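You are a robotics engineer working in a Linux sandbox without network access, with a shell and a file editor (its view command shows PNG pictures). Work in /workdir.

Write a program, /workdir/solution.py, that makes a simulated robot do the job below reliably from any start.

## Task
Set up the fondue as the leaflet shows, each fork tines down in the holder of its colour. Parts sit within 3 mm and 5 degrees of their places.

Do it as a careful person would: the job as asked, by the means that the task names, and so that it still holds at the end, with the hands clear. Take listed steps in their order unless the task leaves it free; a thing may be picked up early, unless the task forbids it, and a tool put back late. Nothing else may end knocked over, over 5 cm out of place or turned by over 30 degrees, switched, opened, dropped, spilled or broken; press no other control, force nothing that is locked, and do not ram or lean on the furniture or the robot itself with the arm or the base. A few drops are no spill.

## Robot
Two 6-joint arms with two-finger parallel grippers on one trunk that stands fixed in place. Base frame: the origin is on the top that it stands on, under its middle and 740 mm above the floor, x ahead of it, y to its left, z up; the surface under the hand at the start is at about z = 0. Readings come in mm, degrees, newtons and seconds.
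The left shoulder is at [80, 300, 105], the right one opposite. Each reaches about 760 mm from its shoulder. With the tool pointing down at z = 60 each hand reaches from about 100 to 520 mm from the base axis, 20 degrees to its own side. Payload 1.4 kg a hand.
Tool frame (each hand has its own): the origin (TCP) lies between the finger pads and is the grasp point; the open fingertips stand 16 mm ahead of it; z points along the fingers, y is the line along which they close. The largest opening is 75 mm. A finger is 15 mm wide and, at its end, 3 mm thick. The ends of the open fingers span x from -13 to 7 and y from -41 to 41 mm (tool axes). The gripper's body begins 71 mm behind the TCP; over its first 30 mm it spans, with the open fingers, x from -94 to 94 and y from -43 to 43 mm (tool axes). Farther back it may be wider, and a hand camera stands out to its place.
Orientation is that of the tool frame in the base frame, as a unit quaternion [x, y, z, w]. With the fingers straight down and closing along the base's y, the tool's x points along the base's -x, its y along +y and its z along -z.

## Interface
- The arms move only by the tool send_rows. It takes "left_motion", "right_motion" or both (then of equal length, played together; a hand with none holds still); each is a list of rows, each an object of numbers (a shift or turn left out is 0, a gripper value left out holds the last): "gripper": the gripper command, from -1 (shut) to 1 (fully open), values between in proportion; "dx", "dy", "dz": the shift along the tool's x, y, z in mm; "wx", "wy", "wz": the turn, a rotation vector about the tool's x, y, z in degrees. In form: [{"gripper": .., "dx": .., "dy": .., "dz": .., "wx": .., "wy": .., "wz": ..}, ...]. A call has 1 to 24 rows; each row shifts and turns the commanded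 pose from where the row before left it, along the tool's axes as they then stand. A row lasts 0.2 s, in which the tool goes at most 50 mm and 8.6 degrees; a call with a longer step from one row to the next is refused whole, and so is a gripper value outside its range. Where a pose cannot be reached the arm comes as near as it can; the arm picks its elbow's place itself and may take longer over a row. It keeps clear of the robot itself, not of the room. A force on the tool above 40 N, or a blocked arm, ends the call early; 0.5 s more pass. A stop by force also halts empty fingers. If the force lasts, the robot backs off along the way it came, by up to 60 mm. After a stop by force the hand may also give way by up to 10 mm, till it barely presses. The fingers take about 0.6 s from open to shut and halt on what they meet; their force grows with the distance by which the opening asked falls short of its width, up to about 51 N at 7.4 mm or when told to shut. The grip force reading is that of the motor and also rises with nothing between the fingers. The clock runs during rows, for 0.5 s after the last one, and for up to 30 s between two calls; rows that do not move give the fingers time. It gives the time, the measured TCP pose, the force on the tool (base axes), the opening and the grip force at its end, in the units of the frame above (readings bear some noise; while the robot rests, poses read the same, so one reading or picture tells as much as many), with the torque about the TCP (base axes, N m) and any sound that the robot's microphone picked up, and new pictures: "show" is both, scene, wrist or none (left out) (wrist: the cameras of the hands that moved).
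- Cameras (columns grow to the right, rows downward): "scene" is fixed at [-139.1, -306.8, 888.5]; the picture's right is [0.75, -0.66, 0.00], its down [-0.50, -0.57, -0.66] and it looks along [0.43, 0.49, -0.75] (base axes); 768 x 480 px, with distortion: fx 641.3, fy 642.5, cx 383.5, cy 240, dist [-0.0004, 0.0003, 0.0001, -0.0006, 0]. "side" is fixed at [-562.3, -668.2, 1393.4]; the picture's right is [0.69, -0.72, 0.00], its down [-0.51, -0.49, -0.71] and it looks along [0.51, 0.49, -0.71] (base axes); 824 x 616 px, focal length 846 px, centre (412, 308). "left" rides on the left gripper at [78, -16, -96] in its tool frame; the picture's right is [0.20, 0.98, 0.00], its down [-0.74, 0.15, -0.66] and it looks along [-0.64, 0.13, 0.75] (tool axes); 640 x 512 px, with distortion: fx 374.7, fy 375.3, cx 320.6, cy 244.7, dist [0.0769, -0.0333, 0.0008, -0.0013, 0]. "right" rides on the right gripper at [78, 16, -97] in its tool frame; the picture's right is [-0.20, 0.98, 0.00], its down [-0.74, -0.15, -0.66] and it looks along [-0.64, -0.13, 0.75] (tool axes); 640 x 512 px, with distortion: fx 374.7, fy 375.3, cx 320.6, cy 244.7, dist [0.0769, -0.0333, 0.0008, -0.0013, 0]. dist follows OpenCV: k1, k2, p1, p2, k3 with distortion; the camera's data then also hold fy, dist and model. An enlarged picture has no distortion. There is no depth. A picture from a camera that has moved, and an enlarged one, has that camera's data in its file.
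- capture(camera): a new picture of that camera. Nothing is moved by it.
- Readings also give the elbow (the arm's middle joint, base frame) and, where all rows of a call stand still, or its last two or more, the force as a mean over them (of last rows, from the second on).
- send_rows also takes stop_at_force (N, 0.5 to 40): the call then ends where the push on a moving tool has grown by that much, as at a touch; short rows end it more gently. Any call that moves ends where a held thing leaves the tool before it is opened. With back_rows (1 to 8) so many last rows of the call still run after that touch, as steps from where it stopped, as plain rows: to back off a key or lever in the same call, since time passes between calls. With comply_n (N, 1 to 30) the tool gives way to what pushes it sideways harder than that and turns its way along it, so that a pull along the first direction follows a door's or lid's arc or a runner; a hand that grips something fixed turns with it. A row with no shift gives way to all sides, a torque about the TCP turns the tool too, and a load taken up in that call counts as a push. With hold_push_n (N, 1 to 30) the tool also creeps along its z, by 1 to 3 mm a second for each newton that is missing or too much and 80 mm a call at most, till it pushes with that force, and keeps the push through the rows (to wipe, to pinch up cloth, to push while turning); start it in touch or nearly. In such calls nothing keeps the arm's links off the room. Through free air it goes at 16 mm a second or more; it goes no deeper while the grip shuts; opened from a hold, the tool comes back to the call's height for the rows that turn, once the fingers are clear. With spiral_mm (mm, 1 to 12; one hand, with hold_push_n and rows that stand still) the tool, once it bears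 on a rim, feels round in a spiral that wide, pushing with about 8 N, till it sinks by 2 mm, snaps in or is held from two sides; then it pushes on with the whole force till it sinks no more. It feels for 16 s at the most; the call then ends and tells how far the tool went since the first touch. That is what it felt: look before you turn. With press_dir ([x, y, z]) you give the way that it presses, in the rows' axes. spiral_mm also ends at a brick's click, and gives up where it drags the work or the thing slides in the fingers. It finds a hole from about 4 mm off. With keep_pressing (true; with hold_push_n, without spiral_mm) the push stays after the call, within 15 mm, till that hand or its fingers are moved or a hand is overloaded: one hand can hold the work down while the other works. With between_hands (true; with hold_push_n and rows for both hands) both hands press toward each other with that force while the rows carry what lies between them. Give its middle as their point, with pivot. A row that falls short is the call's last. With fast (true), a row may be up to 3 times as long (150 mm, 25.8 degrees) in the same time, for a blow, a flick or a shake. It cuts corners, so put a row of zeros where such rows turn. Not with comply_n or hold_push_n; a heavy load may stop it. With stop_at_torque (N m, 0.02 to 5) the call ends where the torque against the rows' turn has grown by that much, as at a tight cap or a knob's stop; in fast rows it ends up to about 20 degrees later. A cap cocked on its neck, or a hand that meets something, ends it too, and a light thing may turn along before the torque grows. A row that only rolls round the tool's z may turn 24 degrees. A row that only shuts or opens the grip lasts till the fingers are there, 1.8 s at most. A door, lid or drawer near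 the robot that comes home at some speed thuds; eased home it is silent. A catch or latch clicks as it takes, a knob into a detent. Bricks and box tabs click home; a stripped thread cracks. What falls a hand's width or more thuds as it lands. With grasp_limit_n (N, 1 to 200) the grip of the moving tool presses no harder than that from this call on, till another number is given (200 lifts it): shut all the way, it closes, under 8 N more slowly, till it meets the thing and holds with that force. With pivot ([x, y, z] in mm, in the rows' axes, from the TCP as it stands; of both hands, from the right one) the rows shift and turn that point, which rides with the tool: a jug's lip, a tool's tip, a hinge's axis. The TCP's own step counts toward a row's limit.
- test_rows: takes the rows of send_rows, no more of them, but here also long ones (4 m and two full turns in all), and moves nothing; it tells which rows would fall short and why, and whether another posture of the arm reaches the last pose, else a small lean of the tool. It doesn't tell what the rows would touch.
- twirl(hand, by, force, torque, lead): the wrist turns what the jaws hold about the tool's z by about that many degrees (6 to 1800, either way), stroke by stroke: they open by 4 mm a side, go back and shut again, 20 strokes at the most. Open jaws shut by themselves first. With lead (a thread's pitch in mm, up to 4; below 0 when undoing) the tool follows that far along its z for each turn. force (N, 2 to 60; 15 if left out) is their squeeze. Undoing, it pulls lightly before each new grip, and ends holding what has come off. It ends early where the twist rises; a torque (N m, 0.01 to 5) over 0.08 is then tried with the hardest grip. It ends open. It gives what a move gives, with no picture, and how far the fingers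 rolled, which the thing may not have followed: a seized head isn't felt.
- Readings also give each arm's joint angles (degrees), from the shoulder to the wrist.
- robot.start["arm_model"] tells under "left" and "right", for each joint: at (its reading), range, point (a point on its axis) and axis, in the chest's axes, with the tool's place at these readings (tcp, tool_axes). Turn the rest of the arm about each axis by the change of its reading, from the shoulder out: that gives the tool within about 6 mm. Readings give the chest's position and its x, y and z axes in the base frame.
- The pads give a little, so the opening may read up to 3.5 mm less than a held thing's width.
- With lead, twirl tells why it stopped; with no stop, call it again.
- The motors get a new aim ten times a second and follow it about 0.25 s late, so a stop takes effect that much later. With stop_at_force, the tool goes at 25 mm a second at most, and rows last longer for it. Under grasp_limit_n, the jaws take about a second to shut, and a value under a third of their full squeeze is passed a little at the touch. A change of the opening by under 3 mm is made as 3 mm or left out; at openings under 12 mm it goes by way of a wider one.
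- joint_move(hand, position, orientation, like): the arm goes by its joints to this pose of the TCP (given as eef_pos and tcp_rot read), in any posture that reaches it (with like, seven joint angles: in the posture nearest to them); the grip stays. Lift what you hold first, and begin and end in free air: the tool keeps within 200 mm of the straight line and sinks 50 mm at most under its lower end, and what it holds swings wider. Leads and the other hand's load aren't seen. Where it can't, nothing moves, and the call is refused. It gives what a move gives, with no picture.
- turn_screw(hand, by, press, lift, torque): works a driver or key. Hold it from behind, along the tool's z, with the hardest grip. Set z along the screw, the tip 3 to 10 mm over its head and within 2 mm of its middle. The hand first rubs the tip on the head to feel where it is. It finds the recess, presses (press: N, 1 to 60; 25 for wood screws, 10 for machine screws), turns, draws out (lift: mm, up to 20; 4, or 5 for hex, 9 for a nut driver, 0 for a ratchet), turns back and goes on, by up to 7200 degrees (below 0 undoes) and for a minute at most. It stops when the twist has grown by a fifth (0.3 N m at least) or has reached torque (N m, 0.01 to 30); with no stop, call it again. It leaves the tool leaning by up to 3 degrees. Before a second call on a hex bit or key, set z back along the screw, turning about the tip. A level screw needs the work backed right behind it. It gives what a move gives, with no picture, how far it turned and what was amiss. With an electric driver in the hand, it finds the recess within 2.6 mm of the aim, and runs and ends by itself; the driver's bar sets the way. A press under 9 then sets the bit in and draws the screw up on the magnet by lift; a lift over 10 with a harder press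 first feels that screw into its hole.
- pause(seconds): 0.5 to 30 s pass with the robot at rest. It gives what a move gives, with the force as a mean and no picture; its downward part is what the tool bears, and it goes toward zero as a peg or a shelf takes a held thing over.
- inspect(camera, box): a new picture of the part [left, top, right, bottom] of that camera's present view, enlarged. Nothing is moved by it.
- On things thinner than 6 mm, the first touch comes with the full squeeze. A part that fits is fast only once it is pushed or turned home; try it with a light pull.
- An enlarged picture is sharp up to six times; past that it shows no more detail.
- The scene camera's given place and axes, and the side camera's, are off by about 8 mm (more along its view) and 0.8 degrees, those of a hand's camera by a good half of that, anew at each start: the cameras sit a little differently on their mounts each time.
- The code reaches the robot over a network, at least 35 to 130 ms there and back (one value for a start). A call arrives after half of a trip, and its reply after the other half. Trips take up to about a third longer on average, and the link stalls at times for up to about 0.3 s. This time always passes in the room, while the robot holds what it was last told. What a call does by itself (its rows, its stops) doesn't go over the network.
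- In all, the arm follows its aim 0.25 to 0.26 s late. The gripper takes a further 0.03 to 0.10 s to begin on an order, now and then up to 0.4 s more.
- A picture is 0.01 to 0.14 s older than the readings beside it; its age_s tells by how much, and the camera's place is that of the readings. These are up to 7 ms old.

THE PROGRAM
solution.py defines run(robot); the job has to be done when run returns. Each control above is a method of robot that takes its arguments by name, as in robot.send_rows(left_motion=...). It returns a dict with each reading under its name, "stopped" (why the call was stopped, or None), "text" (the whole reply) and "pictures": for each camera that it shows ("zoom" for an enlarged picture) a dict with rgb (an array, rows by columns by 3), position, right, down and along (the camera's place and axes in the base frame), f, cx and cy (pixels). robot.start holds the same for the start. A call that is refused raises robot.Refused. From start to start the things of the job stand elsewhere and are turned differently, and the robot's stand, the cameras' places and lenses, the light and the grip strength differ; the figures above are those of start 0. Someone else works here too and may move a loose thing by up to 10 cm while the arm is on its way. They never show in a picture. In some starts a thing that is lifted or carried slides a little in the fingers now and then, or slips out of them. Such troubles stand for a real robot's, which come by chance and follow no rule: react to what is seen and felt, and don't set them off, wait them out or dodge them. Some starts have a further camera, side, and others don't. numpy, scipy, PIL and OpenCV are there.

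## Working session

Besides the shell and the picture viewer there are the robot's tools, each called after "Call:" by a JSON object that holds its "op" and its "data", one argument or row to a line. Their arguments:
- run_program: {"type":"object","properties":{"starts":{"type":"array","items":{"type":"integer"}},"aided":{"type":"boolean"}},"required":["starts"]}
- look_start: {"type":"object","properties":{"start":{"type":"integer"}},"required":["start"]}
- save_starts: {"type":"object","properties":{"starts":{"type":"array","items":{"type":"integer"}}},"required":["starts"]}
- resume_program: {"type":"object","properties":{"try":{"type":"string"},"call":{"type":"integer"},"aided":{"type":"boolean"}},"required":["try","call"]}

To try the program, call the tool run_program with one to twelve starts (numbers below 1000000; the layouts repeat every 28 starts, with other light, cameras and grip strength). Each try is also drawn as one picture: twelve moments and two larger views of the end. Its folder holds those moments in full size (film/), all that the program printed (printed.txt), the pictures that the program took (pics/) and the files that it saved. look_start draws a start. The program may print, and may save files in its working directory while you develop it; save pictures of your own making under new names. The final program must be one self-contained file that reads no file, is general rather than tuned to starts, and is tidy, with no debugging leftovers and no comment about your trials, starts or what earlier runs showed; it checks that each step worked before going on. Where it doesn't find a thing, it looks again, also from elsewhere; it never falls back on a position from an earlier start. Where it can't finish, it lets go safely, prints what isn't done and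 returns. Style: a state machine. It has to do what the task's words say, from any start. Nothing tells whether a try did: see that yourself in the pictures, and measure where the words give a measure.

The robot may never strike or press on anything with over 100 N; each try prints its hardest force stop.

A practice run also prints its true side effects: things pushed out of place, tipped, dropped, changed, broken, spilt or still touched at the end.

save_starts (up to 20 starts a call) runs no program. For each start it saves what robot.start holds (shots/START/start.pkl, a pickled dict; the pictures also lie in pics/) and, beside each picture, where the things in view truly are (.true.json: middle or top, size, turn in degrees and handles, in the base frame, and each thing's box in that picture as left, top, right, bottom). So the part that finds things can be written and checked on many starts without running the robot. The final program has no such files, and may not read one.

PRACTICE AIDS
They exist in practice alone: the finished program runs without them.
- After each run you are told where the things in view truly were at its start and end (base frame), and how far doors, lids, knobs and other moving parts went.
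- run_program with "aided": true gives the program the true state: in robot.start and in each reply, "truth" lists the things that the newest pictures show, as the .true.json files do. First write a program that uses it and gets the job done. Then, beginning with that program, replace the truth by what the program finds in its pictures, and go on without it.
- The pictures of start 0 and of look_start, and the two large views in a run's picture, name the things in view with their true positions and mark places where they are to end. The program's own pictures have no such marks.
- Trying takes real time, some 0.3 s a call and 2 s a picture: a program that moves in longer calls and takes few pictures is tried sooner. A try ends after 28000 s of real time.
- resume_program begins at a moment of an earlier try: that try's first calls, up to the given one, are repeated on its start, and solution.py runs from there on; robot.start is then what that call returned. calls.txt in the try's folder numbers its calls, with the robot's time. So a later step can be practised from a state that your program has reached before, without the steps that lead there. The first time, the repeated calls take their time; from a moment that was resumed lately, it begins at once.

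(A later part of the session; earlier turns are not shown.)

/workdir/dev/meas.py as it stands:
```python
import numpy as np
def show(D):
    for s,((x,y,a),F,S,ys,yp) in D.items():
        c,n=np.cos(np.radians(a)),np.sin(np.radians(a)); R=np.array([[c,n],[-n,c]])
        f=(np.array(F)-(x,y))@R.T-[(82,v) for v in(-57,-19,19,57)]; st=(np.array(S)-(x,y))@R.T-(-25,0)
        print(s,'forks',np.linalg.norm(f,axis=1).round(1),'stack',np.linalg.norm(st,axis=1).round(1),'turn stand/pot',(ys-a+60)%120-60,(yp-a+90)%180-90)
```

Call:
{"op": "run_program", "data": {
  "starts": [432,433,434,435,436,437,438,439,440,441,442,443]
}}

```text
start 432: the program ran to its end; ended at 970 s after 713 calls; force stops 0; side effects: none; picture: runs/031_start432/film.png
truly, at the start (base frame, mm): fondue slate middle [330.0, 236.0, 34.0], turned -107.0 degrees; blue fondue fork middle [424.0, 1.0, 15.0], turned 7.0 degrees; yellow fondue fork middle [353.0, -7.0, 15.0], turned 7.0 degrees; green fondue fork middle [460.0, 5.0, 15.0], turned 7.0 degrees; white fondue fork middle [388.0, -3.0, 15.0], turned 7.0 degrees; fondue burner middle [376.0, 415.0, 16.0], turned -30.0 degrees; flame ring middle [265.0, 453.0, 6.0], turned -63.0 degrees; pot stand middle [524.0, 402.0, 36.0], turned -79.0 degrees; fondue pot middle [585.0, -62.0, 28.0], turned -89.0 degrees; splash guard middle [532.0, -193.0, 12.0], turned -92.0 degrees; fondue lid middle [304.0, -158.0, 15.0], turned -149.0 degrees; new cone middle [288.0, -286.0, 17.0], turned -90.0 degrees; crank nut middle [236.0, -406.0, 125.0], turned -90.0 degrees; bridge bar middle [236.0, -406.0, 93.0], turned -90.0 degrees; leaflet middle [444.0, -496.0, 133.0], turned -109.0 degrees; coffee mill middle [236.0, -406.0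, 63.0], turned -90.0 degrees
truly, at the end (base frame, mm): fondue slate middle [330.0, 236.0, 34.0], turned -107.0 degrees; blue fondue fork middle [254.0, 170.0, 93.0], turned -118.0 degrees; yellow fondue fork middle [291.0, 160.0, 93.0], turned -121.0 degrees; green fondue fork middle [326.0, 148.0, 93.0], turned -146.0 degrees; white fondue fork middle [363.0, 137.0, 93.0], turned -129.0 degrees; fondue burner middle [337.0, 260.0, 30.0], turned -62.0 degrees; flame ring middle [337.0, 260.0, 43.0], turned 164.0 degrees; pot stand middle [337.0, 260.0, 50.0], turned -107.0 degrees; fondue pot middle [337.0, 258.0, 106.0], turned -107.0 degrees; splash guard middle [337.0, 258.0, 139.0], turned 148.0 degrees; fondue lid middle [337.0, 259.0, 161.0], turned -90.0 degrees; crank nut middle [236.0, -406.0, 125.0], turned -90.0 degrees; mill crank middle [196.0, -406.0, 121.0], turned -180.0 degrees; bridge bar middle [236.0, -406.0, 93.0], turned -90.0 degrees; coffee mill middle [236.0, -406.0, 63.0], turned -90.0 degrees; new cone middle [288.0, -286.0, 17.0], turned -90.0 degrees
The fondue is set up.

start 433: the program ran to its end; ended at 924 s after 680 calls; force stops 0; side effects: none; picture: runs/031_start433/film.png
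truly, at the start (base frame, mm): fondue slate middle [393.0, 214.0, 34.0], turned -89.0 degrees; blue fondue fork middle [340.0, -30.0, 15.0], turned -3.0 degrees; yellow fondue fork middle [268.0, -26.0, 15.0], turned -3.0 degrees; green fondue fork middle [376.0, -32.0, 15.0], turned -3.0 degrees; white fondue fork middle [304.0, -28.0, 15.0], turned -3.0 degrees; fondue burner middle [250.0, 385.0, 16.0], turned -113.0 degrees; flame ring middle [211.0, 501.0, 6.0], turned -67.0 degrees; pot stand middle [458.0, 430.0, 36.0], turned -63.0 degrees; fondue pot middle [552.0, -53.0, 28.0], turned -90.0 degrees; splash guard middle [483.0, -189.0, 12.0], turned -86.0 degrees; fondue lid middle [307.0, -200.0, 15.0], turned -83.0 degrees; new cone middle [238.0, -286.0, 17.0], turned -90.0 degrees; fork rest middle [323.0, -36.0, 6.0], turned -93.0 degrees; leaflet middle [644.0, 232.0, 133.0], turned -109.0 degrees; crank nut middle [186.0, -406.0, 125.0], turned -90.0 degrees; bridge bar middle [186.0, -406.0, 93.0], turned -90.0 degrees
truly, at the end (base frame, mm): fondue slate middle [393.0, 214.0, 34.0], turned -89.0 degrees; blue fondue fork middle [341.0, 128.0, 93.0], turned -126.0 degrees; yellow fondue fork middle [378.0, 128.0, 93.0], turned -131.0 degrees; green fondue fork middle [416.0, 134.0, 93.0], turned -54.0 degrees; white fondue fork middle [452.0, 129.0, 93.0], turned -152.0 degrees; fondue burner middle [393.0, 238.0, 30.0], turned 173.0 degrees; flame ring middle [393.0, 237.0, 43.0], turned 91.0 degrees; pot stand middle [393.0, 238.0, 50.0], turned -89.0 degrees; fondue pot middle [393.0, 239.0, 106.0], turned -89.0 degrees; splash guard middle [394.0, 239.0, 139.0], turned -60.0 degrees; fondue lid middle [394.0, 239.0, 161.0], turned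 -20.0 degrees; crank nut middle [186.0, -406.0, 125.0], turned -90.0 degrees; bridge bar middle [186.0, -406.0, 93.0], turned -90.0 degrees; mill crank middle [146.0, -406.0, 121.0], turned -180.0 degrees; leaflet middle [394.0, -496.0, 133.0], turned -109.0 degrees; coffee mill middle [186.0, -406.0, 63.0], turned -90.0 degrees
Setback in pick: stopped in row 7 (right hand): the held thing left the tool; the commanded pose is now the measured one
The fondue is set up.

start 434: the program ran to its end; ended at 994 s after 693 calls; force stops 0; side effects: none; picture: runs/031_start434/film.png
truly, at the start (base frame, mm): fondue slate middle [397.0, 227.0, 34.0], turned -90.0 degrees; blue fondue fork middle [387.0, 11.0, 15.0], turned 3.0 degrees; yellow fondue fork middle [315.0, 8.0, 15.0], turned 3.0 degrees; green fondue fork middle [423.0, 13.0, 15.0], turned 3.0 degrees; white fondue fork middle [351.0, 10.0, 15.0], turned 3.0 degrees; fondue burner middle [344.0, 461.0, 16.0], turned 179.0 degrees; flame ring middle [228.0, 183.0, 6.0], turned 24.0 degrees; pot stand middle [465.0, 413.0, 36.0], turned -86.0 degrees; fondue pot middle [552.0, -53.0, 28.0], turned -90.0 degrees; splash guard middle [532.0, -187.0, 12.0], turned 95.0 degrees; fondue lid middle [301.0, -153.0, 15.0], turned 165.0 degrees; new cone middle [238.0, -286.0, 17.0], turned -90.0 degrees; leaflet middle [644.0, 232.0, 133.0], turned -109.0 degrees; fork rest middle [370.0, 4.0, 6.0], turned -87.0 degrees; crank nut middle [186.0, -406.0, 125.0], turned -90.0 degrees; leaflet middle [394.0, -496.0, 133.0], turned -109.0 degrees
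truly, at the end (base frame, mm): fondue slate middle [397.0, 227.0, 34.0], turned -90.0 degrees; blue fondue fork middle [342.0, 142.0, 93.0], turned -127.0 degrees; yellow fondue fork middle [381.0, 142.0, 92.0], turned -131.0 degrees; green fondue fork middle [418.0, 142.0, 93.0], turned -134.0 degrees; white fondue fork middle [454.0, 141.0, 93.0], turned -173.0 degrees; fondue burner middle [396.0, 252.0, 30.0], turned -76.0 degrees; flame ring middle [396.0, 252.0, 43.0], turned -89.0 degrees; pot stand middle [397.0, 252.0, 50.0], turned 150.0 degrees; fondue pot middle [398.0, 251.0, 106.0], turned -89.0 degrees; splash guard middle [398.0, 251.0, 139.0], turned -14.0 degrees; fondue lid middle [397.0, 251.0, 161.0], turned -166.0 degrees; crank nut middle [186.0, -406.0, 125.0], turned -90.0 degrees; bridge bar middle [186.0, -406.0, 93.0], turned -90.0 degrees; mill crank middle [146.0, -406.0, 121.0], turned -180.0 degrees; leaflet middle [394.0, -496.0, 133.0], turned -109.0 degrees; new cone middle [238.0, -286.0, 17.0], turned -90.0 degrees
Setback in place: the blue fork does not go down
The fondue is set up.

start 435: the program ran to its end; ended at 915 s after 686 calls; force stops 0; side effects: none; picture: runs/031_start435/film.png
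truly, at the start (base frame, mm): fondue slate middle [447.0, 227.0, 34.0], turned -90.0 degrees; blue fondue fork middle [421.0, -14.0, 15.0], turned 9.0 degrees; yellow fondue fork middle [350.0, -24.0, 15.0], turned 9.0 degrees; green fondue fork middle [457.0, -8.0, 15.0], turned 9.0 degrees; white fondue fork middle [385.0, -19.0, 15.0], turned 9.0 degrees; fondue burner middle [317.0, 555.0, 16.0], turned 60.0 degrees; flame ring middle [337.0, 377.0, 6.0], turned -179.0 degrees; pot stand middle [526.0, 432.0, 36.0], turned -78.0 degrees; fondue pot middle [602.0, -53.0, 28.0], turned -90.0 degrees; splash guard middle [475.0, -189.0, 12.0], turned -85.0 degrees; fondue lid middle [226.0, -143.0, 15.0], turned -86.0 degrees; new cone middle [288.0, -286.0, 17.0], turned -90.0 degrees; crank nut middle [236.0, -406.0, 125.0], turned -90.0 degrees; bridge bar middle [236.0, -406.0, 93.0], turned -90.0 degrees; leaflet middle [444.0, -496.0, 133.0], turned -109.0 degrees; coffee mill middle [236.0, -406.0, 63.0], turned -90.0 degrees
truly, at the end (base frame, mm): fondue slate middle [447.0, 227.0, 34.0], turned -90.0 degrees; blue fondue fork middle [388.0, 142.0, 93.0], turned 157.0 degrees; yellow fondue fork middle [427.0, 141.0, 93.0], turned -162.0 degrees; green fondue fork middle [466.0, 141.0, 92.0], turned -166.0 degrees; white fondue fork middle [504.0, 141.0, 93.0], turned -172.0 degrees; fondue burner middle [447.0, 252.0, 30.0], turned -90.0 degrees; flame ring middle [447.0, 252.0, 43.0], turned -180.0 degrees; pot stand middle [447.0, 252.0, 50.0], turned -90.0 degrees; fondue pot middle [447.0, 252.0, 106.0], turned 91.0 degrees; splash guard middle [447.0, 252.0, 139.0], turned 155.0 degrees; fondue lid middle [447.0, 252.0, 161.0], turned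 -25.0 degrees; crank nut middle [236.0, -406.0, 125.0], turned -90.0 degrees; mill crank middle [196.0, -406.0, 121.0], turned -180.0 degrees; bridge bar middle [236.0, -406.0, 93.0], turned -90.0 degrees; coffee mill middle [236.0, -406.0, 63.0], turned -90.0 degrees; new cone middle [288.0, -286.0, 17.0], turned -90.0 degrees
Setback in place: the white fork does not go down
The fondue is set up.

start 436: the program ran to its end; ended at 898 s after 720 calls; force stops 0; side effects: none; picture: runs/031_start436/film.png
truly, at the start (base frame, mm): fondue slate middle [447.0, 227.0, 34.0], turned -90.0 degrees; blue fondue fork middle [412.0, 9.0, 15.0], turned 35.0 degrees; yellow fondue fork middle [353.0, -33.0, 15.0], turned 35.0 degrees; green fondue fork middle [441.0, 30.0, 15.0], turned 35.0 degrees; white fondue fork middle [383.0, -12.0, 15.0], turned 35.0 degrees; fondue burner middle [284.0, 159.0, 16.0], turned -106.0 degrees; flame ring middle [291.0, 332.0, 6.0], turned -141.0 degrees; pot stand middle [482.0, 440.0, 36.0], turned -68.0 degrees; fondue pot middle [594.0, -58.0, 28.0], turned -94.0 degrees; splash guard middle [522.0, -188.0, 12.0], turned -90.0 degrees; fondue lid middle [241.0, -158.0, 15.0], turned 102.0 degrees; new cone middle [288.0, -286.0, 17.0], turned -90.0 degrees; crank nut middle [236.0, -406.0, 125.0], turned -90.0 degrees; bridge bar middle [236.0, -406.0, 93.0], turned -90.0 degrees; leaflet middle [448.0, -496.0, 133.0], turned -110.0 degrees; coffee mill middle [236.0, -406.0, 63.0], turned -90.0 degrees
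truly, at the end (base frame, mm): fondue slate middle [447.0, 227.0, 34.0], turned -90.0 degrees; blue fondue fork middle [387.0, 141.0, 92.0], turned 150.0 degrees; yellow fondue fork middle [427.0, 142.0, 93.0], turned -166.0 degrees; green fondue fork middle [466.0, 141.0, 92.0], turned -165.0 degrees; white fondue fork middle [502.0, 142.0, 93.0], turned 172.0 degrees; fondue burner middle [447.0, 252.0, 30.0], turned -30.0 degrees; flame ring middle [447.0, 252.0, 43.0], turned 180.0 degrees; pot stand middle [446.0, 252.0, 50.0], turned -90.0 degrees; fondue pot middle [446.0, 252.0, 106.0], turned -90.0 degrees; splash guard middle [446.0, 252.0, 139.0], turned 136.0 degrees; fondue lid middle [446.0, 252.0, 161.0], turned 162.0 degrees; crank nut middle [236.0, -406.0, 125.0], turned -90.0 degrees; mill crank middle [196.0, -406.0, 121.0], turned -180.0 degrees; bridge bar middle [236.0, -406.0, 93.0], turned -90.0 degrees; coffee mill middle [236.0, -406.0, 63.0], turned -90.0 degrees; new cone middle [288.0, -286.0, 17.0], turned -90.0 degrees
The fondue is set up.

start 437: the program ran to its end; ended at 1475 s after 1044 calls; force stops 0; side effects: none; picture: runs/031_start437/film.png
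truly, at the start (base frame, mm): fondue slate middle [421.0, 215.0, 34.0], turned -100.0 degrees; blue fondue fork middle [448.0, -1.0, 15.0], turned 0.0 degrees; yellow fondue fork middle [376.0, -1.0, 15.0], turned 0.0 degrees; green fondue fork middle [484.0, -1.0, 15.0], turned 0.0 degrees; white fondue fork middle [412.0, -1.0, 15.0], turned 0.0 degrees; fondue burner middle [264.0, 414.0, 16.0], turned -30.0 degrees; flame ring middle [369.0, 490.0, 6.0], turned -24.0 degrees; pot stand middle [527.0, 432.0, 36.0], turned -76.0 degrees; fondue pot middle [602.0, -53.0, 28.0], turned -90.0 degrees; splash guard middle [515.0, -182.0, 12.0], turned -88.0 degrees; fondue lid middle [391.0, -141.0, 15.0], turned -174.0 degrees; new cone middle [288.0, -286.0, 17.0], turned -90.0 degrees; crank nut middle [236.0, -406.0, 125.0], turned -90.0 degrees; bridge bar middle [236.0, -406.0, 93.0], turned -90.0 degrees; leaflet middle [444.0, -496.0, 133.0], turned -109.0 degrees; coffee mill middle [236.0, -406.0, 63.0], turned -90.0 degrees
truly, at the end (base frame, mm): fondue slate middle [421.0, 215.0, 34.0], turned -100.0 degrees; blue fondue fork middle [353.0, 141.0, 92.0], turned -132.0 degrees; yellow fondue fork middle [390.0, 134.0, 92.0], turned -151.0 degrees; green fondue fork middle [427.0, 127.0, 93.0], turned -138.0 degrees; white fondue fork middle [464.0, 120.0, 92.0], turned -168.0 degrees; fondue burner middle [426.0, 239.0, 30.0], turned -87.0 degrees; flame ring middle [426.0, 239.0, 43.0], turned -101.0 degrees; pot stand middle [426.0, 240.0, 50.0], turned -100.0 degrees; fondue pot middle [425.0, 239.0, 106.0], turned 80.0 degrees; splash guard middle [425.0, 239.0, 139.0], turned -54.0 degrees; fondue lid middle [426.0, 240.0, 161.0], turned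 -171.0 degrees; mill crank middle [196.0, -406.0, 121.0], turned -180.0 degrees; coffee mill middle [236.0, -406.0, 63.0], turned -90.0 degrees; leaflet middle [444.0, -496.0, 133.0], turned -109.0 degrees; yellow tray middle [198.0, -576.0, 11.0], turned -90.0 degrees
Setback in set_down: stopped in row 17 (right hand): the held thing left the tool; the commanded pose is now the measured one
Setback in pick: the splash guard is not where it was
Setback in check: the pot does not sit right
The fondue is set up.

start 438: the program ran to its end; ended at 1379 s after 976 calls; force stops 0; side effects: none; picture: runs/031_start438/film.png
truly, at the start (base frame, mm): fondue slate middle [340.0, 247.0, 34.0], turned 81.0 degrees; blue fondue fork middle [351.0, -13.0, 15.0], turned 7.0 degrees; yellow fondue fork middle [280.0, -22.0, 15.0], turned 7.0 degrees; green fondue fork middle [387.0, -9.0, 15.0], turned 7.0 degrees; white fondue fork middle [315.0, -18.0, 15.0], turned 7.0 degrees; fondue burner middle [237.0, 508.0, 16.0], turned -56.0 degrees; flame ring middle [355.0, 420.0, 6.0], turned -38.0 degrees; pot stand middle [537.0, 427.0, 36.0], turned -70.0 degrees; fondue pot middle [591.0, -64.0, 28.0], turned -90.0 degrees; splash guard middle [522.0, -188.0, 12.0], turned -90.0 degrees; fondue lid middle [312.0, -192.0, 15.0], turned -43.0 degrees; new cone middle [288.0, -286.0, 17.0], turned -90.0 degrees; crank nut middle [236.0, -406.0, 125.0], turned -90.0 degrees; bridge bar middle [236.0, -406.0, 93.0], turned -90.0 degrees; leaflet middle [444.0, -496.0, 133.0], turned -109.0 degrees; coffee mill middle [236.0, -406.0, 63.0], turned -90.0 degrees
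truly, at the end (base frame, mm): fondue slate middle [340.0, 247.0, 34.0], turned 81.0 degrees; blue fondue fork middle [412.0, 322.0, 93.0], turned -35.0 degrees; yellow fondue fork middle [370.0, 329.0, 92.0], turned 13.0 degrees; green fondue fork middle [332.0, 327.0, 92.0], turned 152.0 degrees; white fondue fork middle [295.0, 324.0, 29.0], turned -54.0 degrees; fondue burner middle [336.0, 223.0, 30.0], turned -170.0 degrees; flame ring middle [337.0, 222.0, 43.0], turned -54.0 degrees; pot stand middle [337.0, 222.0, 50.0], turned -38.0 degrees; fondue pot middle [338.0, 222.0, 106.0], turned -97.0 degrees; splash guard middle [338.0, 222.0, 139.0], turned 127.0 degrees; fondue lid middle [338.0, 222.0, 161.0], turned -6.0 degrees; crank nut middle [236.0, -406.0, 125.0], turned -90.0 degrees; mill crank middle [196.0, -406.0, 121.0], turned -180.0 degrees; bridge bar middle [236.0, -406.0, 93.0], turned -90.0 degrees; coffee mill middle [236.0, -406.0, 63.0], turned -90.0 degrees; new cone middle [288.0, -286.0, 17.0], turned -90.0 degrees
Setback in pick: stopped in row 7 (right hand): the held thing left the tool; the commanded pose is now the measured one
Setback in place: the white fork does not go down
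Setback in check: the white fork is not to be seen in its place
Setback in pick: the fingers missed the white fork
Setback in pick: the fingers missed the white fork
Setback in pick: the white fork is not where it was
Setback in pick: no hand can get at the white fork
Setback in pick: no hand can get at the white fork
Setback in pick: no hand can get at the white fork
Setback in pick: no hand can get at the white fork
Setback in pick: no hand can get at the white fork
Not done: white fork

start 439: the program ran to its end; ended at 1055 s after 778 calls; force stops 0; side effects: none; picture: runs/031_start439/film.png
truly, at the start (base frame, mm): fondue slate middle [397.0, 227.0, 34.0], turned -90.0 degrees; blue fondue fork middle [404.0, -1.0, 15.0], turned -11.0 degrees; yellow fondue fork middle [333.0, 13.0, 15.0], turned -11.0 degrees; green fondue fork middle [439.0, -8.0, 15.0], turned -11.0 degrees; white fondue fork middle [368.0, 6.0, 15.0], turned -11.0 degrees; fondue burner middle [233.0, 520.0, 16.0], turned -95.0 degrees; flame ring middle [334.0, 414.0, 6.0], turned 111.0 degrees; pot stand middle [487.0, 427.0, 36.0], turned -70.0 degrees; fondue pot middle [552.0, -53.0, 28.0], turned -90.0 degrees; splash guard middle [514.0, -185.0, 12.0], turned -3.0 degrees; fondue lid middle [205.0, -18.0, 15.0], turned 3.0 degrees; new cone middle [238.0, -286.0, 17.0], turned -90.0 degrees; leaflet middle [646.0, 235.0, 133.0], turned -109.0 degrees; fork rest middle [386.0, -4.0, 6.0], turned -101.0 degrees; leaflet middle [394.0, -496.0, 133.0], turned -109.0 degrees; coffee mill middle [186.0, -406.0, 63.0], turned -90.0 degrees
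truly, at the end (base frame, mm): fondue slate middle [397.0, 227.0, 34.0], turned -90.0 degrees; blue fondue fork middle [343.0, 143.0, 92.0], turned -121.0 degrees; yellow fondue fork middle [380.0, 142.0, 93.0], turned -127.0 degrees; green fondue fork middle [416.0, 141.0, 93.0], turned -149.0 degrees; white fondue fork middle [458.0, 146.0, 93.0], turned -62.0 degrees; fondue burner middle [397.0, 252.0, 30.0], turned 114.0 degrees; flame ring middle [397.0, 252.0, 43.0], turned 45.0 degrees; pot stand middle [397.0, 252.0, 50.0], turned -90.0 degrees; fondue pot middle [397.0, 253.0, 106.0], turned -91.0 degrees; splash guard middle [397.0, 253.0, 139.0], turned 105.0 degrees; fondue lid middle [397.0, 252.0, 161.0], turned 137.0 degrees; mill crank middle [146.0, -406.0, 121.0], turned -180.0 degrees; leaflet middle [394.0, -496.0, 133.0], turned -109.0 degrees; new cone middle [238.0, -286.0, 17.0], turned -90.0 degrees; coffee mill middle [186.0, -406.0, 63.0], turned -90.0 degrees; yellow tray middle [148.0, -576.0, 11.0], turned -90.0 degrees
Setback in place: the way leaves the right arm's reach
The fondue is set up.

start 440: the program ran to its end; ended at 942 s after 715 calls; force stops 0; side effects: none; picture: runs/031_start440/film.png
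truly, at the start (base frame, mm): fondue slate middle [397.0, 227.0, 34.0], turned -90.0 degrees; blue fondue fork middle [400.0, -21.0, 15.0], turned 8.0 degrees; yellow fondue fork middle [329.0, -31.0, 15.0], turned 8.0 degrees; green fondue fork middle [436.0, -16.0, 15.0], turned 8.0 degrees; white fondue fork middle [364.0, -26.0, 15.0], turned 8.0 degrees; fondue burner middle [303.0, 392.0, 16.0], turned -59.0 degrees; flame ring middle [178.0, 454.0, 6.0], turned 96.0 degrees; pot stand middle [468.0, 441.0, 36.0], turned -88.0 degrees; fondue pot middle [552.0, -53.0, 28.0], turned -90.0 degrees; splash guard middle [499.0, -183.0, 12.0], turned 177.0 degrees; fondue lid middle [181.0, -22.0, 15.0], turned 54.0 degrees; new cone middle [238.0, -286.0, 17.0], turned -90.0 degrees; fork rest middle [384.0, -30.0, 6.0], turned -82.0 degrees; leaflet middle [644.0, 232.0, 133.0], turned -109.0 degrees; leaflet middle [394.0, -496.0, 133.0], turned -109.0 degrees; bridge bar middle [186.0, -406.0, 93.0], turned -90.0 degrees
truly, at the end (base frame, mm): fondue slate middle [397.0, 227.0, 34.0], turned -90.0 degrees; blue fondue fork middle [339.0, 141.0, 92.0], turned -172.0 degrees; yellow fondue fork middle [380.0, 142.0, 92.0], turned -143.0 degrees; green fondue fork middle [412.0, 142.0, 93.0], turned 170.0 degrees; white fondue fork middle [451.0, 142.0, 92.0], turned 149.0 degrees; fondue burner middle [397.0, 252.0, 30.0], turned -104.0 degrees; flame ring middle [397.0, 252.0, 43.0], turned 0.0 degrees; pot stand middle [397.0, 252.0, 50.0], turned -90.0 degrees; fondue pot middle [397.0, 252.0, 106.0], turned -89.0 degrees; splash guard middle [397.0, 252.0, 139.0], turned -90.0 degrees; fondue lid middle [398.0, 252.0, 161.0], turned -172.0 degrees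; crank nut middle [186.0, -406.0, 125.0], turned -90.0 degrees; bridge bar middle [186.0, -406.0, 93.0], turned -90.0 degrees; mill crank middle [146.0, -406.0, 121.0], turned -180.0 degrees; leaflet middle [394.0, -496.0, 133.0], turned -109.0 degrees; new cone middle [238.0, -286.0, 17.0], turned -90.0 degrees
The fondue is set up.

start 441: the program ran to its end; ended at 1075 s after 795 calls; force stops 0; side effects: none; picture: runs/031_start441/film.png
truly, at the start (base frame, mm): fondue slate middle [369.0, 206.0, 34.0], turned 22.0 degrees; blue fondue fork middle [458.0, -11.0, 15.0], turned 6.0 degrees; yellow fondue fork middle [386.0, -19.0, 15.0], turned 6.0 degrees; green fondue fork middle [493.0, -7.0, 15.0], turned 6.0 degrees; white fondue fork middle [422.0, -15.0, 15.0], turned 6.0 degrees; fondue burner middle [295.0, 386.0, 16.0], turned -41.0 degrees; flame ring middle [265.0, 493.0, 6.0], turned -135.0 degrees; pot stand middle [502.0, 428.0, 36.0], turned -61.0 degrees; fondue pot middle [602.0, -53.0, 28.0], turned -90.0 degrees; splash guard middle [541.0, -186.0, 12.0], turned -93.0 degrees; fondue lid middle [364.0, -163.0, 15.0], turned -63.0 degrees; new cone middle [288.0, -286.0, 17.0], turned -90.0 degrees; crank nut middle [236.0, -406.0, 125.0], turned -90.0 degrees; bridge bar middle [236.0, -406.0, 93.0], turned -90.0 degrees; leaflet middle [448.0, -496.0, 133.0], turned -110.0 degrees; coffee mill middle [236.0, -406.0, 63.0], turned -90.0 degrees
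truly, at the end (base frame, mm): fondue slate middle [369.0, 206.0, 34.0], turned 22.0 degrees; blue fondue fork middle [468.0, 179.0, 92.0], turned -166.0 degrees; yellow fondue fork middle [450.0, 215.0, 93.0], turned 150.0 degrees; green fondue fork middle [442.0, 255.0, 93.0], turned -44.0 degrees; white fondue fork middle [428.0, 291.0, 92.0], turned -49.0 degrees; fondue burner middle [346.0, 196.0, 30.0], turned -91.0 degrees; flame ring middle [346.0, 196.0, 43.0], turned 111.0 degrees; pot stand middle [347.0, 196.0, 50.0], turned -99.0 degrees; fondue pot middle [346.0, 197.0, 106.0], turned 20.0 degrees; splash guard middle [346.0, 197.0, 139.0], turned 141.0 degrees; fondue lid middle [346.0, 197.0, 161.0], turned -26.0 degrees; crank nut middle [236.0, -406.0, 125.0], turned -90.0 degrees; mill crank middle [196.0, -406.0, 121.0], turned -180.0 degrees; bridge bar middle [236.0, -406.0, 93.0], turned -90.0 degrees; coffee mill middle [236.0, -406.0, 63.0], turned -90.0 degrees; new cone middle [288.0, -286.0, 17.0], turned -90.0 degrees
Setback in pick: stopped in row 7 (left hand): the held thing left the tool; the commanded pose is now the measured one
The fondue is set up.

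start 442: the program ran to its end; ended at 970 s after 665 calls; force stops 0; side effects: none; picture: runs/031_start442/film.png
truly, at the start (base frame, mm): fondue slate middle [312.0, 213.0, 34.0], turned 21.0 degrees; blue fondue fork middle [404.0, -6.0, 15.0], turned 5.0 degrees; yellow fondue fork middle [333.0, -12.0, 15.0], turned 5.0 degrees; green fondue fork middle [440.0, -3.0, 15.0], turned 5.0 degrees; white fondue fork middle [369.0, -9.0, 15.0], turned 5.0 degrees; fondue burner middle [294.0, 384.0, 16.0], turned -92.0 degrees; flame ring middle [207.0, 433.0, 6.0], turned -34.0 degrees; pot stand middle [488.0, 432.0, 36.0], turned -80.0 degrees; fondue pot middle [552.0, -53.0, 28.0], turned -90.0 degrees; splash guard middle [476.0, -184.0, 12.0], turned -84.0 degrees; fondue lid middle [251.0, -137.0, 15.0], turned 107.0 degrees; new cone middle [238.0, -286.0, 17.0], turned -90.0 degrees; fork rest middle [388.0, -14.0, 6.0], turned -85.0 degrees; leaflet middle [644.0, 232.0, 133.0], turned -109.0 degrees; crank nut middle [186.0, -406.0, 125.0], turned -90.0 degrees; bridge bar middle [186.0, -406.0, 93.0], turned -90.0 degrees
truly, at the end (base frame, mm): fondue slate middle [312.0, 213.0, 34.0], turned 21.0 degrees; blue fondue fork middle [410.0, 185.0, 92.0], turned -174.0 degrees; yellow fondue fork middle [394.0, 228.0, 93.0], turned 28.0 degrees; green fondue fork middle [381.0, 257.0, 93.0], turned 151.0 degrees; white fondue fork middle [370.0, 291.0, 92.0], turned -178.0 degrees; fondue burner middle [290.0, 205.0, 30.0], turned -176.0 degrees; flame ring middle [290.0, 205.0, 43.0], turned -115.0 degrees; pot stand middle [289.0, 204.0, 50.0], turned -99.0 degrees; fondue pot middle [290.0, 204.0, 106.0], turned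 21.0 degrees; splash guard middle [290.0, 204.0, 139.0], turned -7.0 degrees; fondue lid middle [291.0, 204.0, 161.0], turned 160.0 degrees; crank nut middle [186.0, -406.0, 125.0], turned -90.0 degrees; mill crank middle [146.0, -406.0, 121.0], turned -180.0 degrees; bridge bar middle [186.0, -406.0, 93.0], turned -90.0 degrees; leaflet middle [394.0, -496.0, 133.0], turned -109.0 degrees; coffee mill middle [186.0, -406.0, 63.0], turned -90.0 degrees
The fondue is set up.

start 443: the program ran to its end; ended at 883 s after 635 calls; force stops 0; side effects: none; picture: runs/031_start443/film.png
truly, at the start (base frame, mm): fondue slate middle [397.0, 227.0, 34.0], turned -90.0 degrees; blue fondue fork middle [398.0, 7.0, 15.0], turned 4.0 degrees; yellow fondue fork middle [326.0, 2.0, 15.0], turned 4.0 degrees; green fondue fork middle [434.0, 9.0, 15.0], turned 4.0 degrees; white fondue fork middle [362.0, 4.0, 15.0], turned 4.0 degrees; fondue burner middle [246.0, 214.0, 16.0], turned -172.0 degrees; flame ring middle [279.0, 525.0, 6.0], turned -65.0 degrees; pot stand middle [419.0, 435.0, 36.0], turned -76.0 degrees; fondue pot middle [552.0, -53.0, 28.0], turned -90.0 degrees; splash guard middle [343.0, -178.0, 12.0], turned -78.0 degrees; fondue lid middle [133.0, 7.0, 15.0], turned 123.0 degrees; new cone middle [238.0, -286.0, 17.0], turned -90.0 degrees; leaflet middle [644.0, 232.0, 133.0], turned -109.0 degrees; fork rest middle [382.0, -1.0, 6.0], turned -86.0 degrees; crank nut middle [186.0, -406.0, 125.0], turned -90.0 degrees; leaflet middle [394.0, -496.0, 133.0], turned -109.0 degrees
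truly, at the end (base frame, mm): fondue slate middle [397.0, 227.0, 34.0], turned -90.0 degrees; blue fondue fork middle [335.0, 144.0, 92.0], turned 107.0 degrees; yellow fondue fork middle [379.0, 141.0, 93.0], turned -134.0 degrees; green fondue fork middle [415.0, 141.0, 92.0], turned 172.0 degrees; white fondue fork middle [451.0, 142.0, 92.0], turned 143.0 degrees; fondue burner middle [396.0, 253.0, 30.0], turned -98.0 degrees; flame ring middle [396.0, 253.0, 43.0], turned -90.0 degrees; pot stand middle [397.0, 252.0, 50.0], turned -90.0 degrees; fondue pot middle [397.0, 252.0, 106.0], turned -93.0 degrees; splash guard middle [397.0, 252.0, 139.0], turned -30.0 degrees; fondue lid middle [398.0, 252.0, 161.0], turned -118.0 degrees; crank nut middle [186.0, -406.0, 125.0], turned -90.0 degrees; bridge bar middle [186.0, -406.0, 93.0], turned -90.0 degrees; mill crank middle [146.0, -406.0, 121.0], turned -180.0 degrees; leaflet middle [394.0, -496.0, 133.0], turned -109.0 degrees; coffee mill middle [186.0, -406.0, 63.0], turned -90.0 degrees
The fondue is set up.
```

```bash
cd /workdir; cat > dev/m031.py <<'EOF'
from meas import show
show({432:((330,236,-107),[(254,170),(291,160),(326,148),(363,137)],[(337,260)]*3+[(337,258),(337,258),(337,259)],-107,-107),
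433:((393,214,-89),[(341,128),(378,128),(416,134),(452,129)],[(393,238),(393,237),(393,238),(393,239),(394,239),(394,239)],-89,-89),
434:((397,227,-90),[(342,142),(381,142),(418,142),(454,141)],[(396,252),(396,252),(397,252),(398,251),(398,251),(397,251)],150,-89),
435:((447,227,-90),[(388,142),(427,141),(466,141),(504,141)],[(447,252)]*6,-90,91),
436:((447,227,-90),[(387,141),(427,142),(466,141),(502,142)],[(447,252)]*2+[(446,252)]*4,-90,-90),
437:((421,215,-100),[(353,141),(390,134),(427,127),(464,120)],[(426,239),(426,239),(426,240),(425,239),(425,239),(426,240)],-100,80),
438:((340,247,81),[(412,322),(370,329),(332,327),(295,324)],[(336,223),(337,222),(337,222)]+[(338,222)]*3,-38,-97),
439:((397,227,-90),[(343,143),(380,142),(416,141),(458,146)],[(397,252)]*3+[(397,253),(397,253),(397,252)],-90,-91),
440:((397,227,-90),[(339,141),(380,142),(412,142),(451,142)],[(397,252)]*5+[(398,252)],-90,-89),
441:((369,206,22),[(468,179),(450,215),(442,255),(428,291)],[(346,196),(346,196),(347,196)]+[(346,197)]*3,-99,20),
442:((312,213,21),[(410,185),(394,228),(381,257),(370,291)],[(290,205),(290,205),(289,204),(290,204),(290,204),(291,204)],-99,21),
443:((397,227,-90),[(335,144),(379,141),(415,141),(451,142)],[(396,253),(396,253),(397,252),(397,252),(397,252),(398,252)],-90,-93)})
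EOF
cd dev; python m031.py; cd ../runs/031_start438; ls film; ls pics | grep png | sort -n | tail -75 | sed 's/.png//' | tr '\n' ' '; tail -1 calls.txt
```

```text
432 forks [4.9 4.4 4.4 4.6] stack [0.3 0.3 0.3 1.9 1.9 1. ] turn stand/pot 0 0
433 forks [4.7 4.5 3.1 4. ] stack [1.1 2.  1.1 0.4 1.4 1.4] turn stand/pot 0 0
434 forks [3.6 4.2 3.6 4. ] stack [1.  1.  0.  1.4 1.4 1. ] turn stand/pot 0 1
435 forks [3.6 4.1 4.  4. ] stack [0. 0. 0. 0. 0. 0.] turn stand/pot 0 1
436 forks [5.  3.2 4.  3.6] stack [0. 0. 1. 1. 1. 1.] turn stand/pot 0 0
437 forks [3.9 4.  4.2 4.5] stack [0.9 0.9 0.8 0.7 0.7 0.8] turn stand/pot 0 0
438 forks [ 4.1  4.3  4.5 13. ] stack [0.7 1.  1.  1.9 1.9 1.9] turn stand/pot 1 2
439 forks [3.6 3.6 4.  4.1] stack [0. 0. 0. 1. 1. 0.] turn stand/pot 0 -1
440 forks [4.1 3.6 5.  4.2] stack [0. 0. 0. 0. 0. 1.] turn stand/pot 0 1
441 forks [5.1 4.6 4.1 4.6] stack [0.7 0.7 1.3 0.4 0.4 0.4] turn stand/pot -1 -2
442 forks [4.3 3.6 3.2 5. ] stack [1.6 1.6 0.3 1.3 1.3 2.3] turn stand/pot 0 0
443 forks [5.1 4.1 4.1 4.2] stack [1.4 1.4 0.  0.  0.  1. ] turn stand/pot 0 -3
00_0s.png
01_55s.png
02_94s.png
03_152s.png
04_218s.png
05_338s.png
06_474s.png
07_694s.png
08_812s.png
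09_999s.png
10_1174s.png
11_1379s.png
621_zoom 622_left 637_zoom 638_left 643_zoom 644_left 651_right 657_right 663_right 671_right 676_right 680_left 687_left 693_left 701_zoom 702_left 708_left 713_zoom 718_zoom 719_left 726_zoom 727_left 742_zoom 743_left 748_zoom 749_left 754_right 760_right 764_right 773_right 779_right 784_right 791_right 798_right 805_right 820_right 825_right 832_right 839_right 854_right 859_right 865_zoom 870_zoom 875_zoom 881_left 885_right 889_right 894_left 899_right 903_right 908_left 914_left 919_left 931_left 936_left 939_left 952_left 959_left 962_left 968_right 971_right 974_right 978_left 982_right 987_left 990_left 993_left 997_left 1004_right 1009_right 1013_right 1020_left 1025_left 1030_left 1035_left 976 1378.5 s send_rows
```

View /workdir/runs/031_start438/film.png

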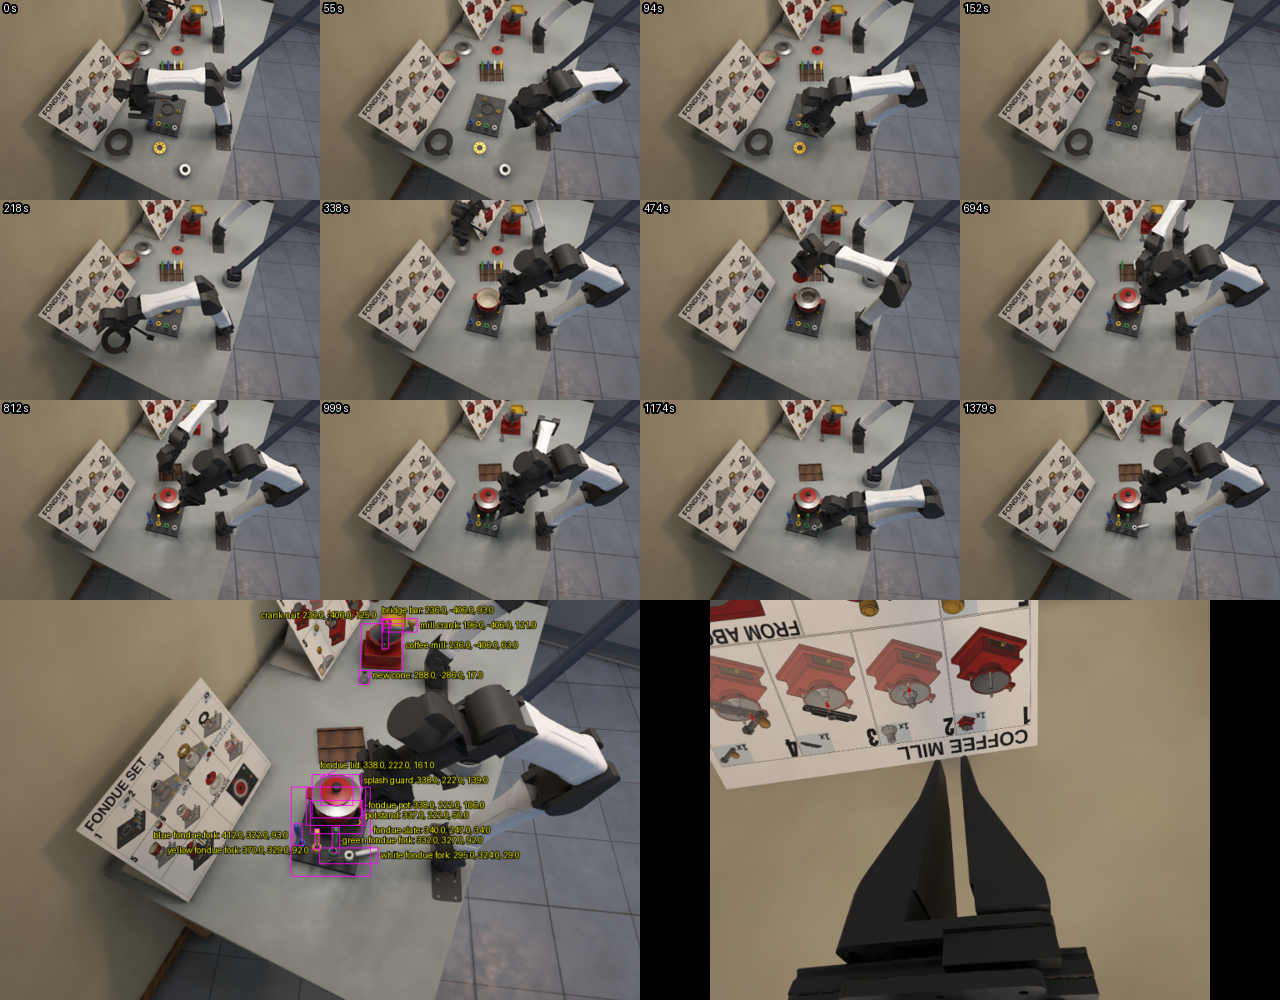

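```bash
cd /workdir; cmp solution.py dev/full.py && echo same; wc -l dev/src/*.py; cat runs/031_start438/printed.txt | tail -40; ls runs/031_start438 runs/031_start438/pics | head -150 | tr '\n' ' '
```

```text
same
   237 dev/src/a_geom.py
   120 dev/src/b_shapes.py
    85 dev/src/c_belief.py
   213 dev/src/d_see.py
    85 dev/src/e_find.py
   251 dev/src/f_arm.py
   121 dev/src/g_things.py
   227 dev/src/h_room.py
   238 dev/src/i_watch.py
   157 dev/src/j_plan.py
   354 dev/src/k_job.py
  2088 total
Setback in pick: stopped in row 7 (right hand): the held thing left the tool; the commanded pose is now the measured one
Setback in place: the white fork does not go down
Setback in check: the white fork is not to be seen in its place
Setback in pick: the fingers missed the white fork
Setback in pick: the fingers missed the white fork
Setback in pick: the white fork is not where it was
Setback in pick: no hand can get at the white fork
Setback in pick: no hand can get at the white fork
Setback in pick: no hand can get at the white fork
Setback in pick: no hand can get at the white fork
Setback in pick: no hand can get at the white fork
Not done: white fork
runs/031_start438: calls.txt film film.png pics printed.txt solution.py  runs/031_start438/pics: 000_left.json 000_left.png 000_right.json 000_right.png 000_scene.json 000_scene.png 000_side.json 000_side.png 007_left.json 007_left.png 010_left.json 010_left.png 014_left.json 014_left.png 018_right.json 018_right.png 022_right.json 022_right.png 025_right.json 025_right.png 030_left.json 030_left.png 034_left.json 034_left.png 038_left.json 038_left.png 042_left.json 042_left.png 047_left.json 047_left.png 054_left.json 054_left.png 061_left.json 061_left.png 066_left.json 066_left.png 073_left.json 073_left.png 079_left.json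 079_left.png 084_left.json 084_left.png 091_left.json 091_left.png 097_left.json 097_left.png 1004_right.json 1004_right.png 1009_right.json 1009_right.png 1013_right.json 1013_right.png 1020_left.json 1020_left.png 1025_left.json 1025_left.png 102_left.json 102_left.png 1030_left.json 1030_left.png 1035_left.json 1035_left.png 108_left.json 108_left.png 115_left.json 115_left.png 124_left.json 124_left.png 128_left.json 128_left.png 132_zoom.json 132_zoom.png 135_zoom.json 135_zoom.png 140_zoom.json 140_zoom.png 146_zoom.json 146_zoom.png 147_left.json 147_left.png 154_zoom.json 154_zoom.png 155_left.json 155_left.png 161_zoom.json 161_zoom.png 162_left.json 162_left.png 169_left.json 169_left.png 175_left.json 175_left.png 182_left.json 182_left.png 191_left.json 191_left.png 195_left.json 195_left.png 201_left.json 201_left.png 208_left.json 208_left.png 215_left.json 215_left.png 221_left.json 221_left.png 225_left.json 225_left.png 232_left.json 232_left.png 238_left.json 238_left.png 247_left.json 247_left.png 251_left.json 251_left.png 255_zoom.json 255_zoom.png 260_zoom.json 260_zoom.png 261_left.json 261_left.png 268_zoom.json 268_zoom.png 269_left.json 269_left.png 277_zoom.json 277_zoom.png 278_left.json 278_left.png 283_zoom.json 283_zoom.png 284_left.json 284_left.png 290_right.json 290_right.png 296_right.json 296_right.png 299_right.json 299_right.png 305_right.json 
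```

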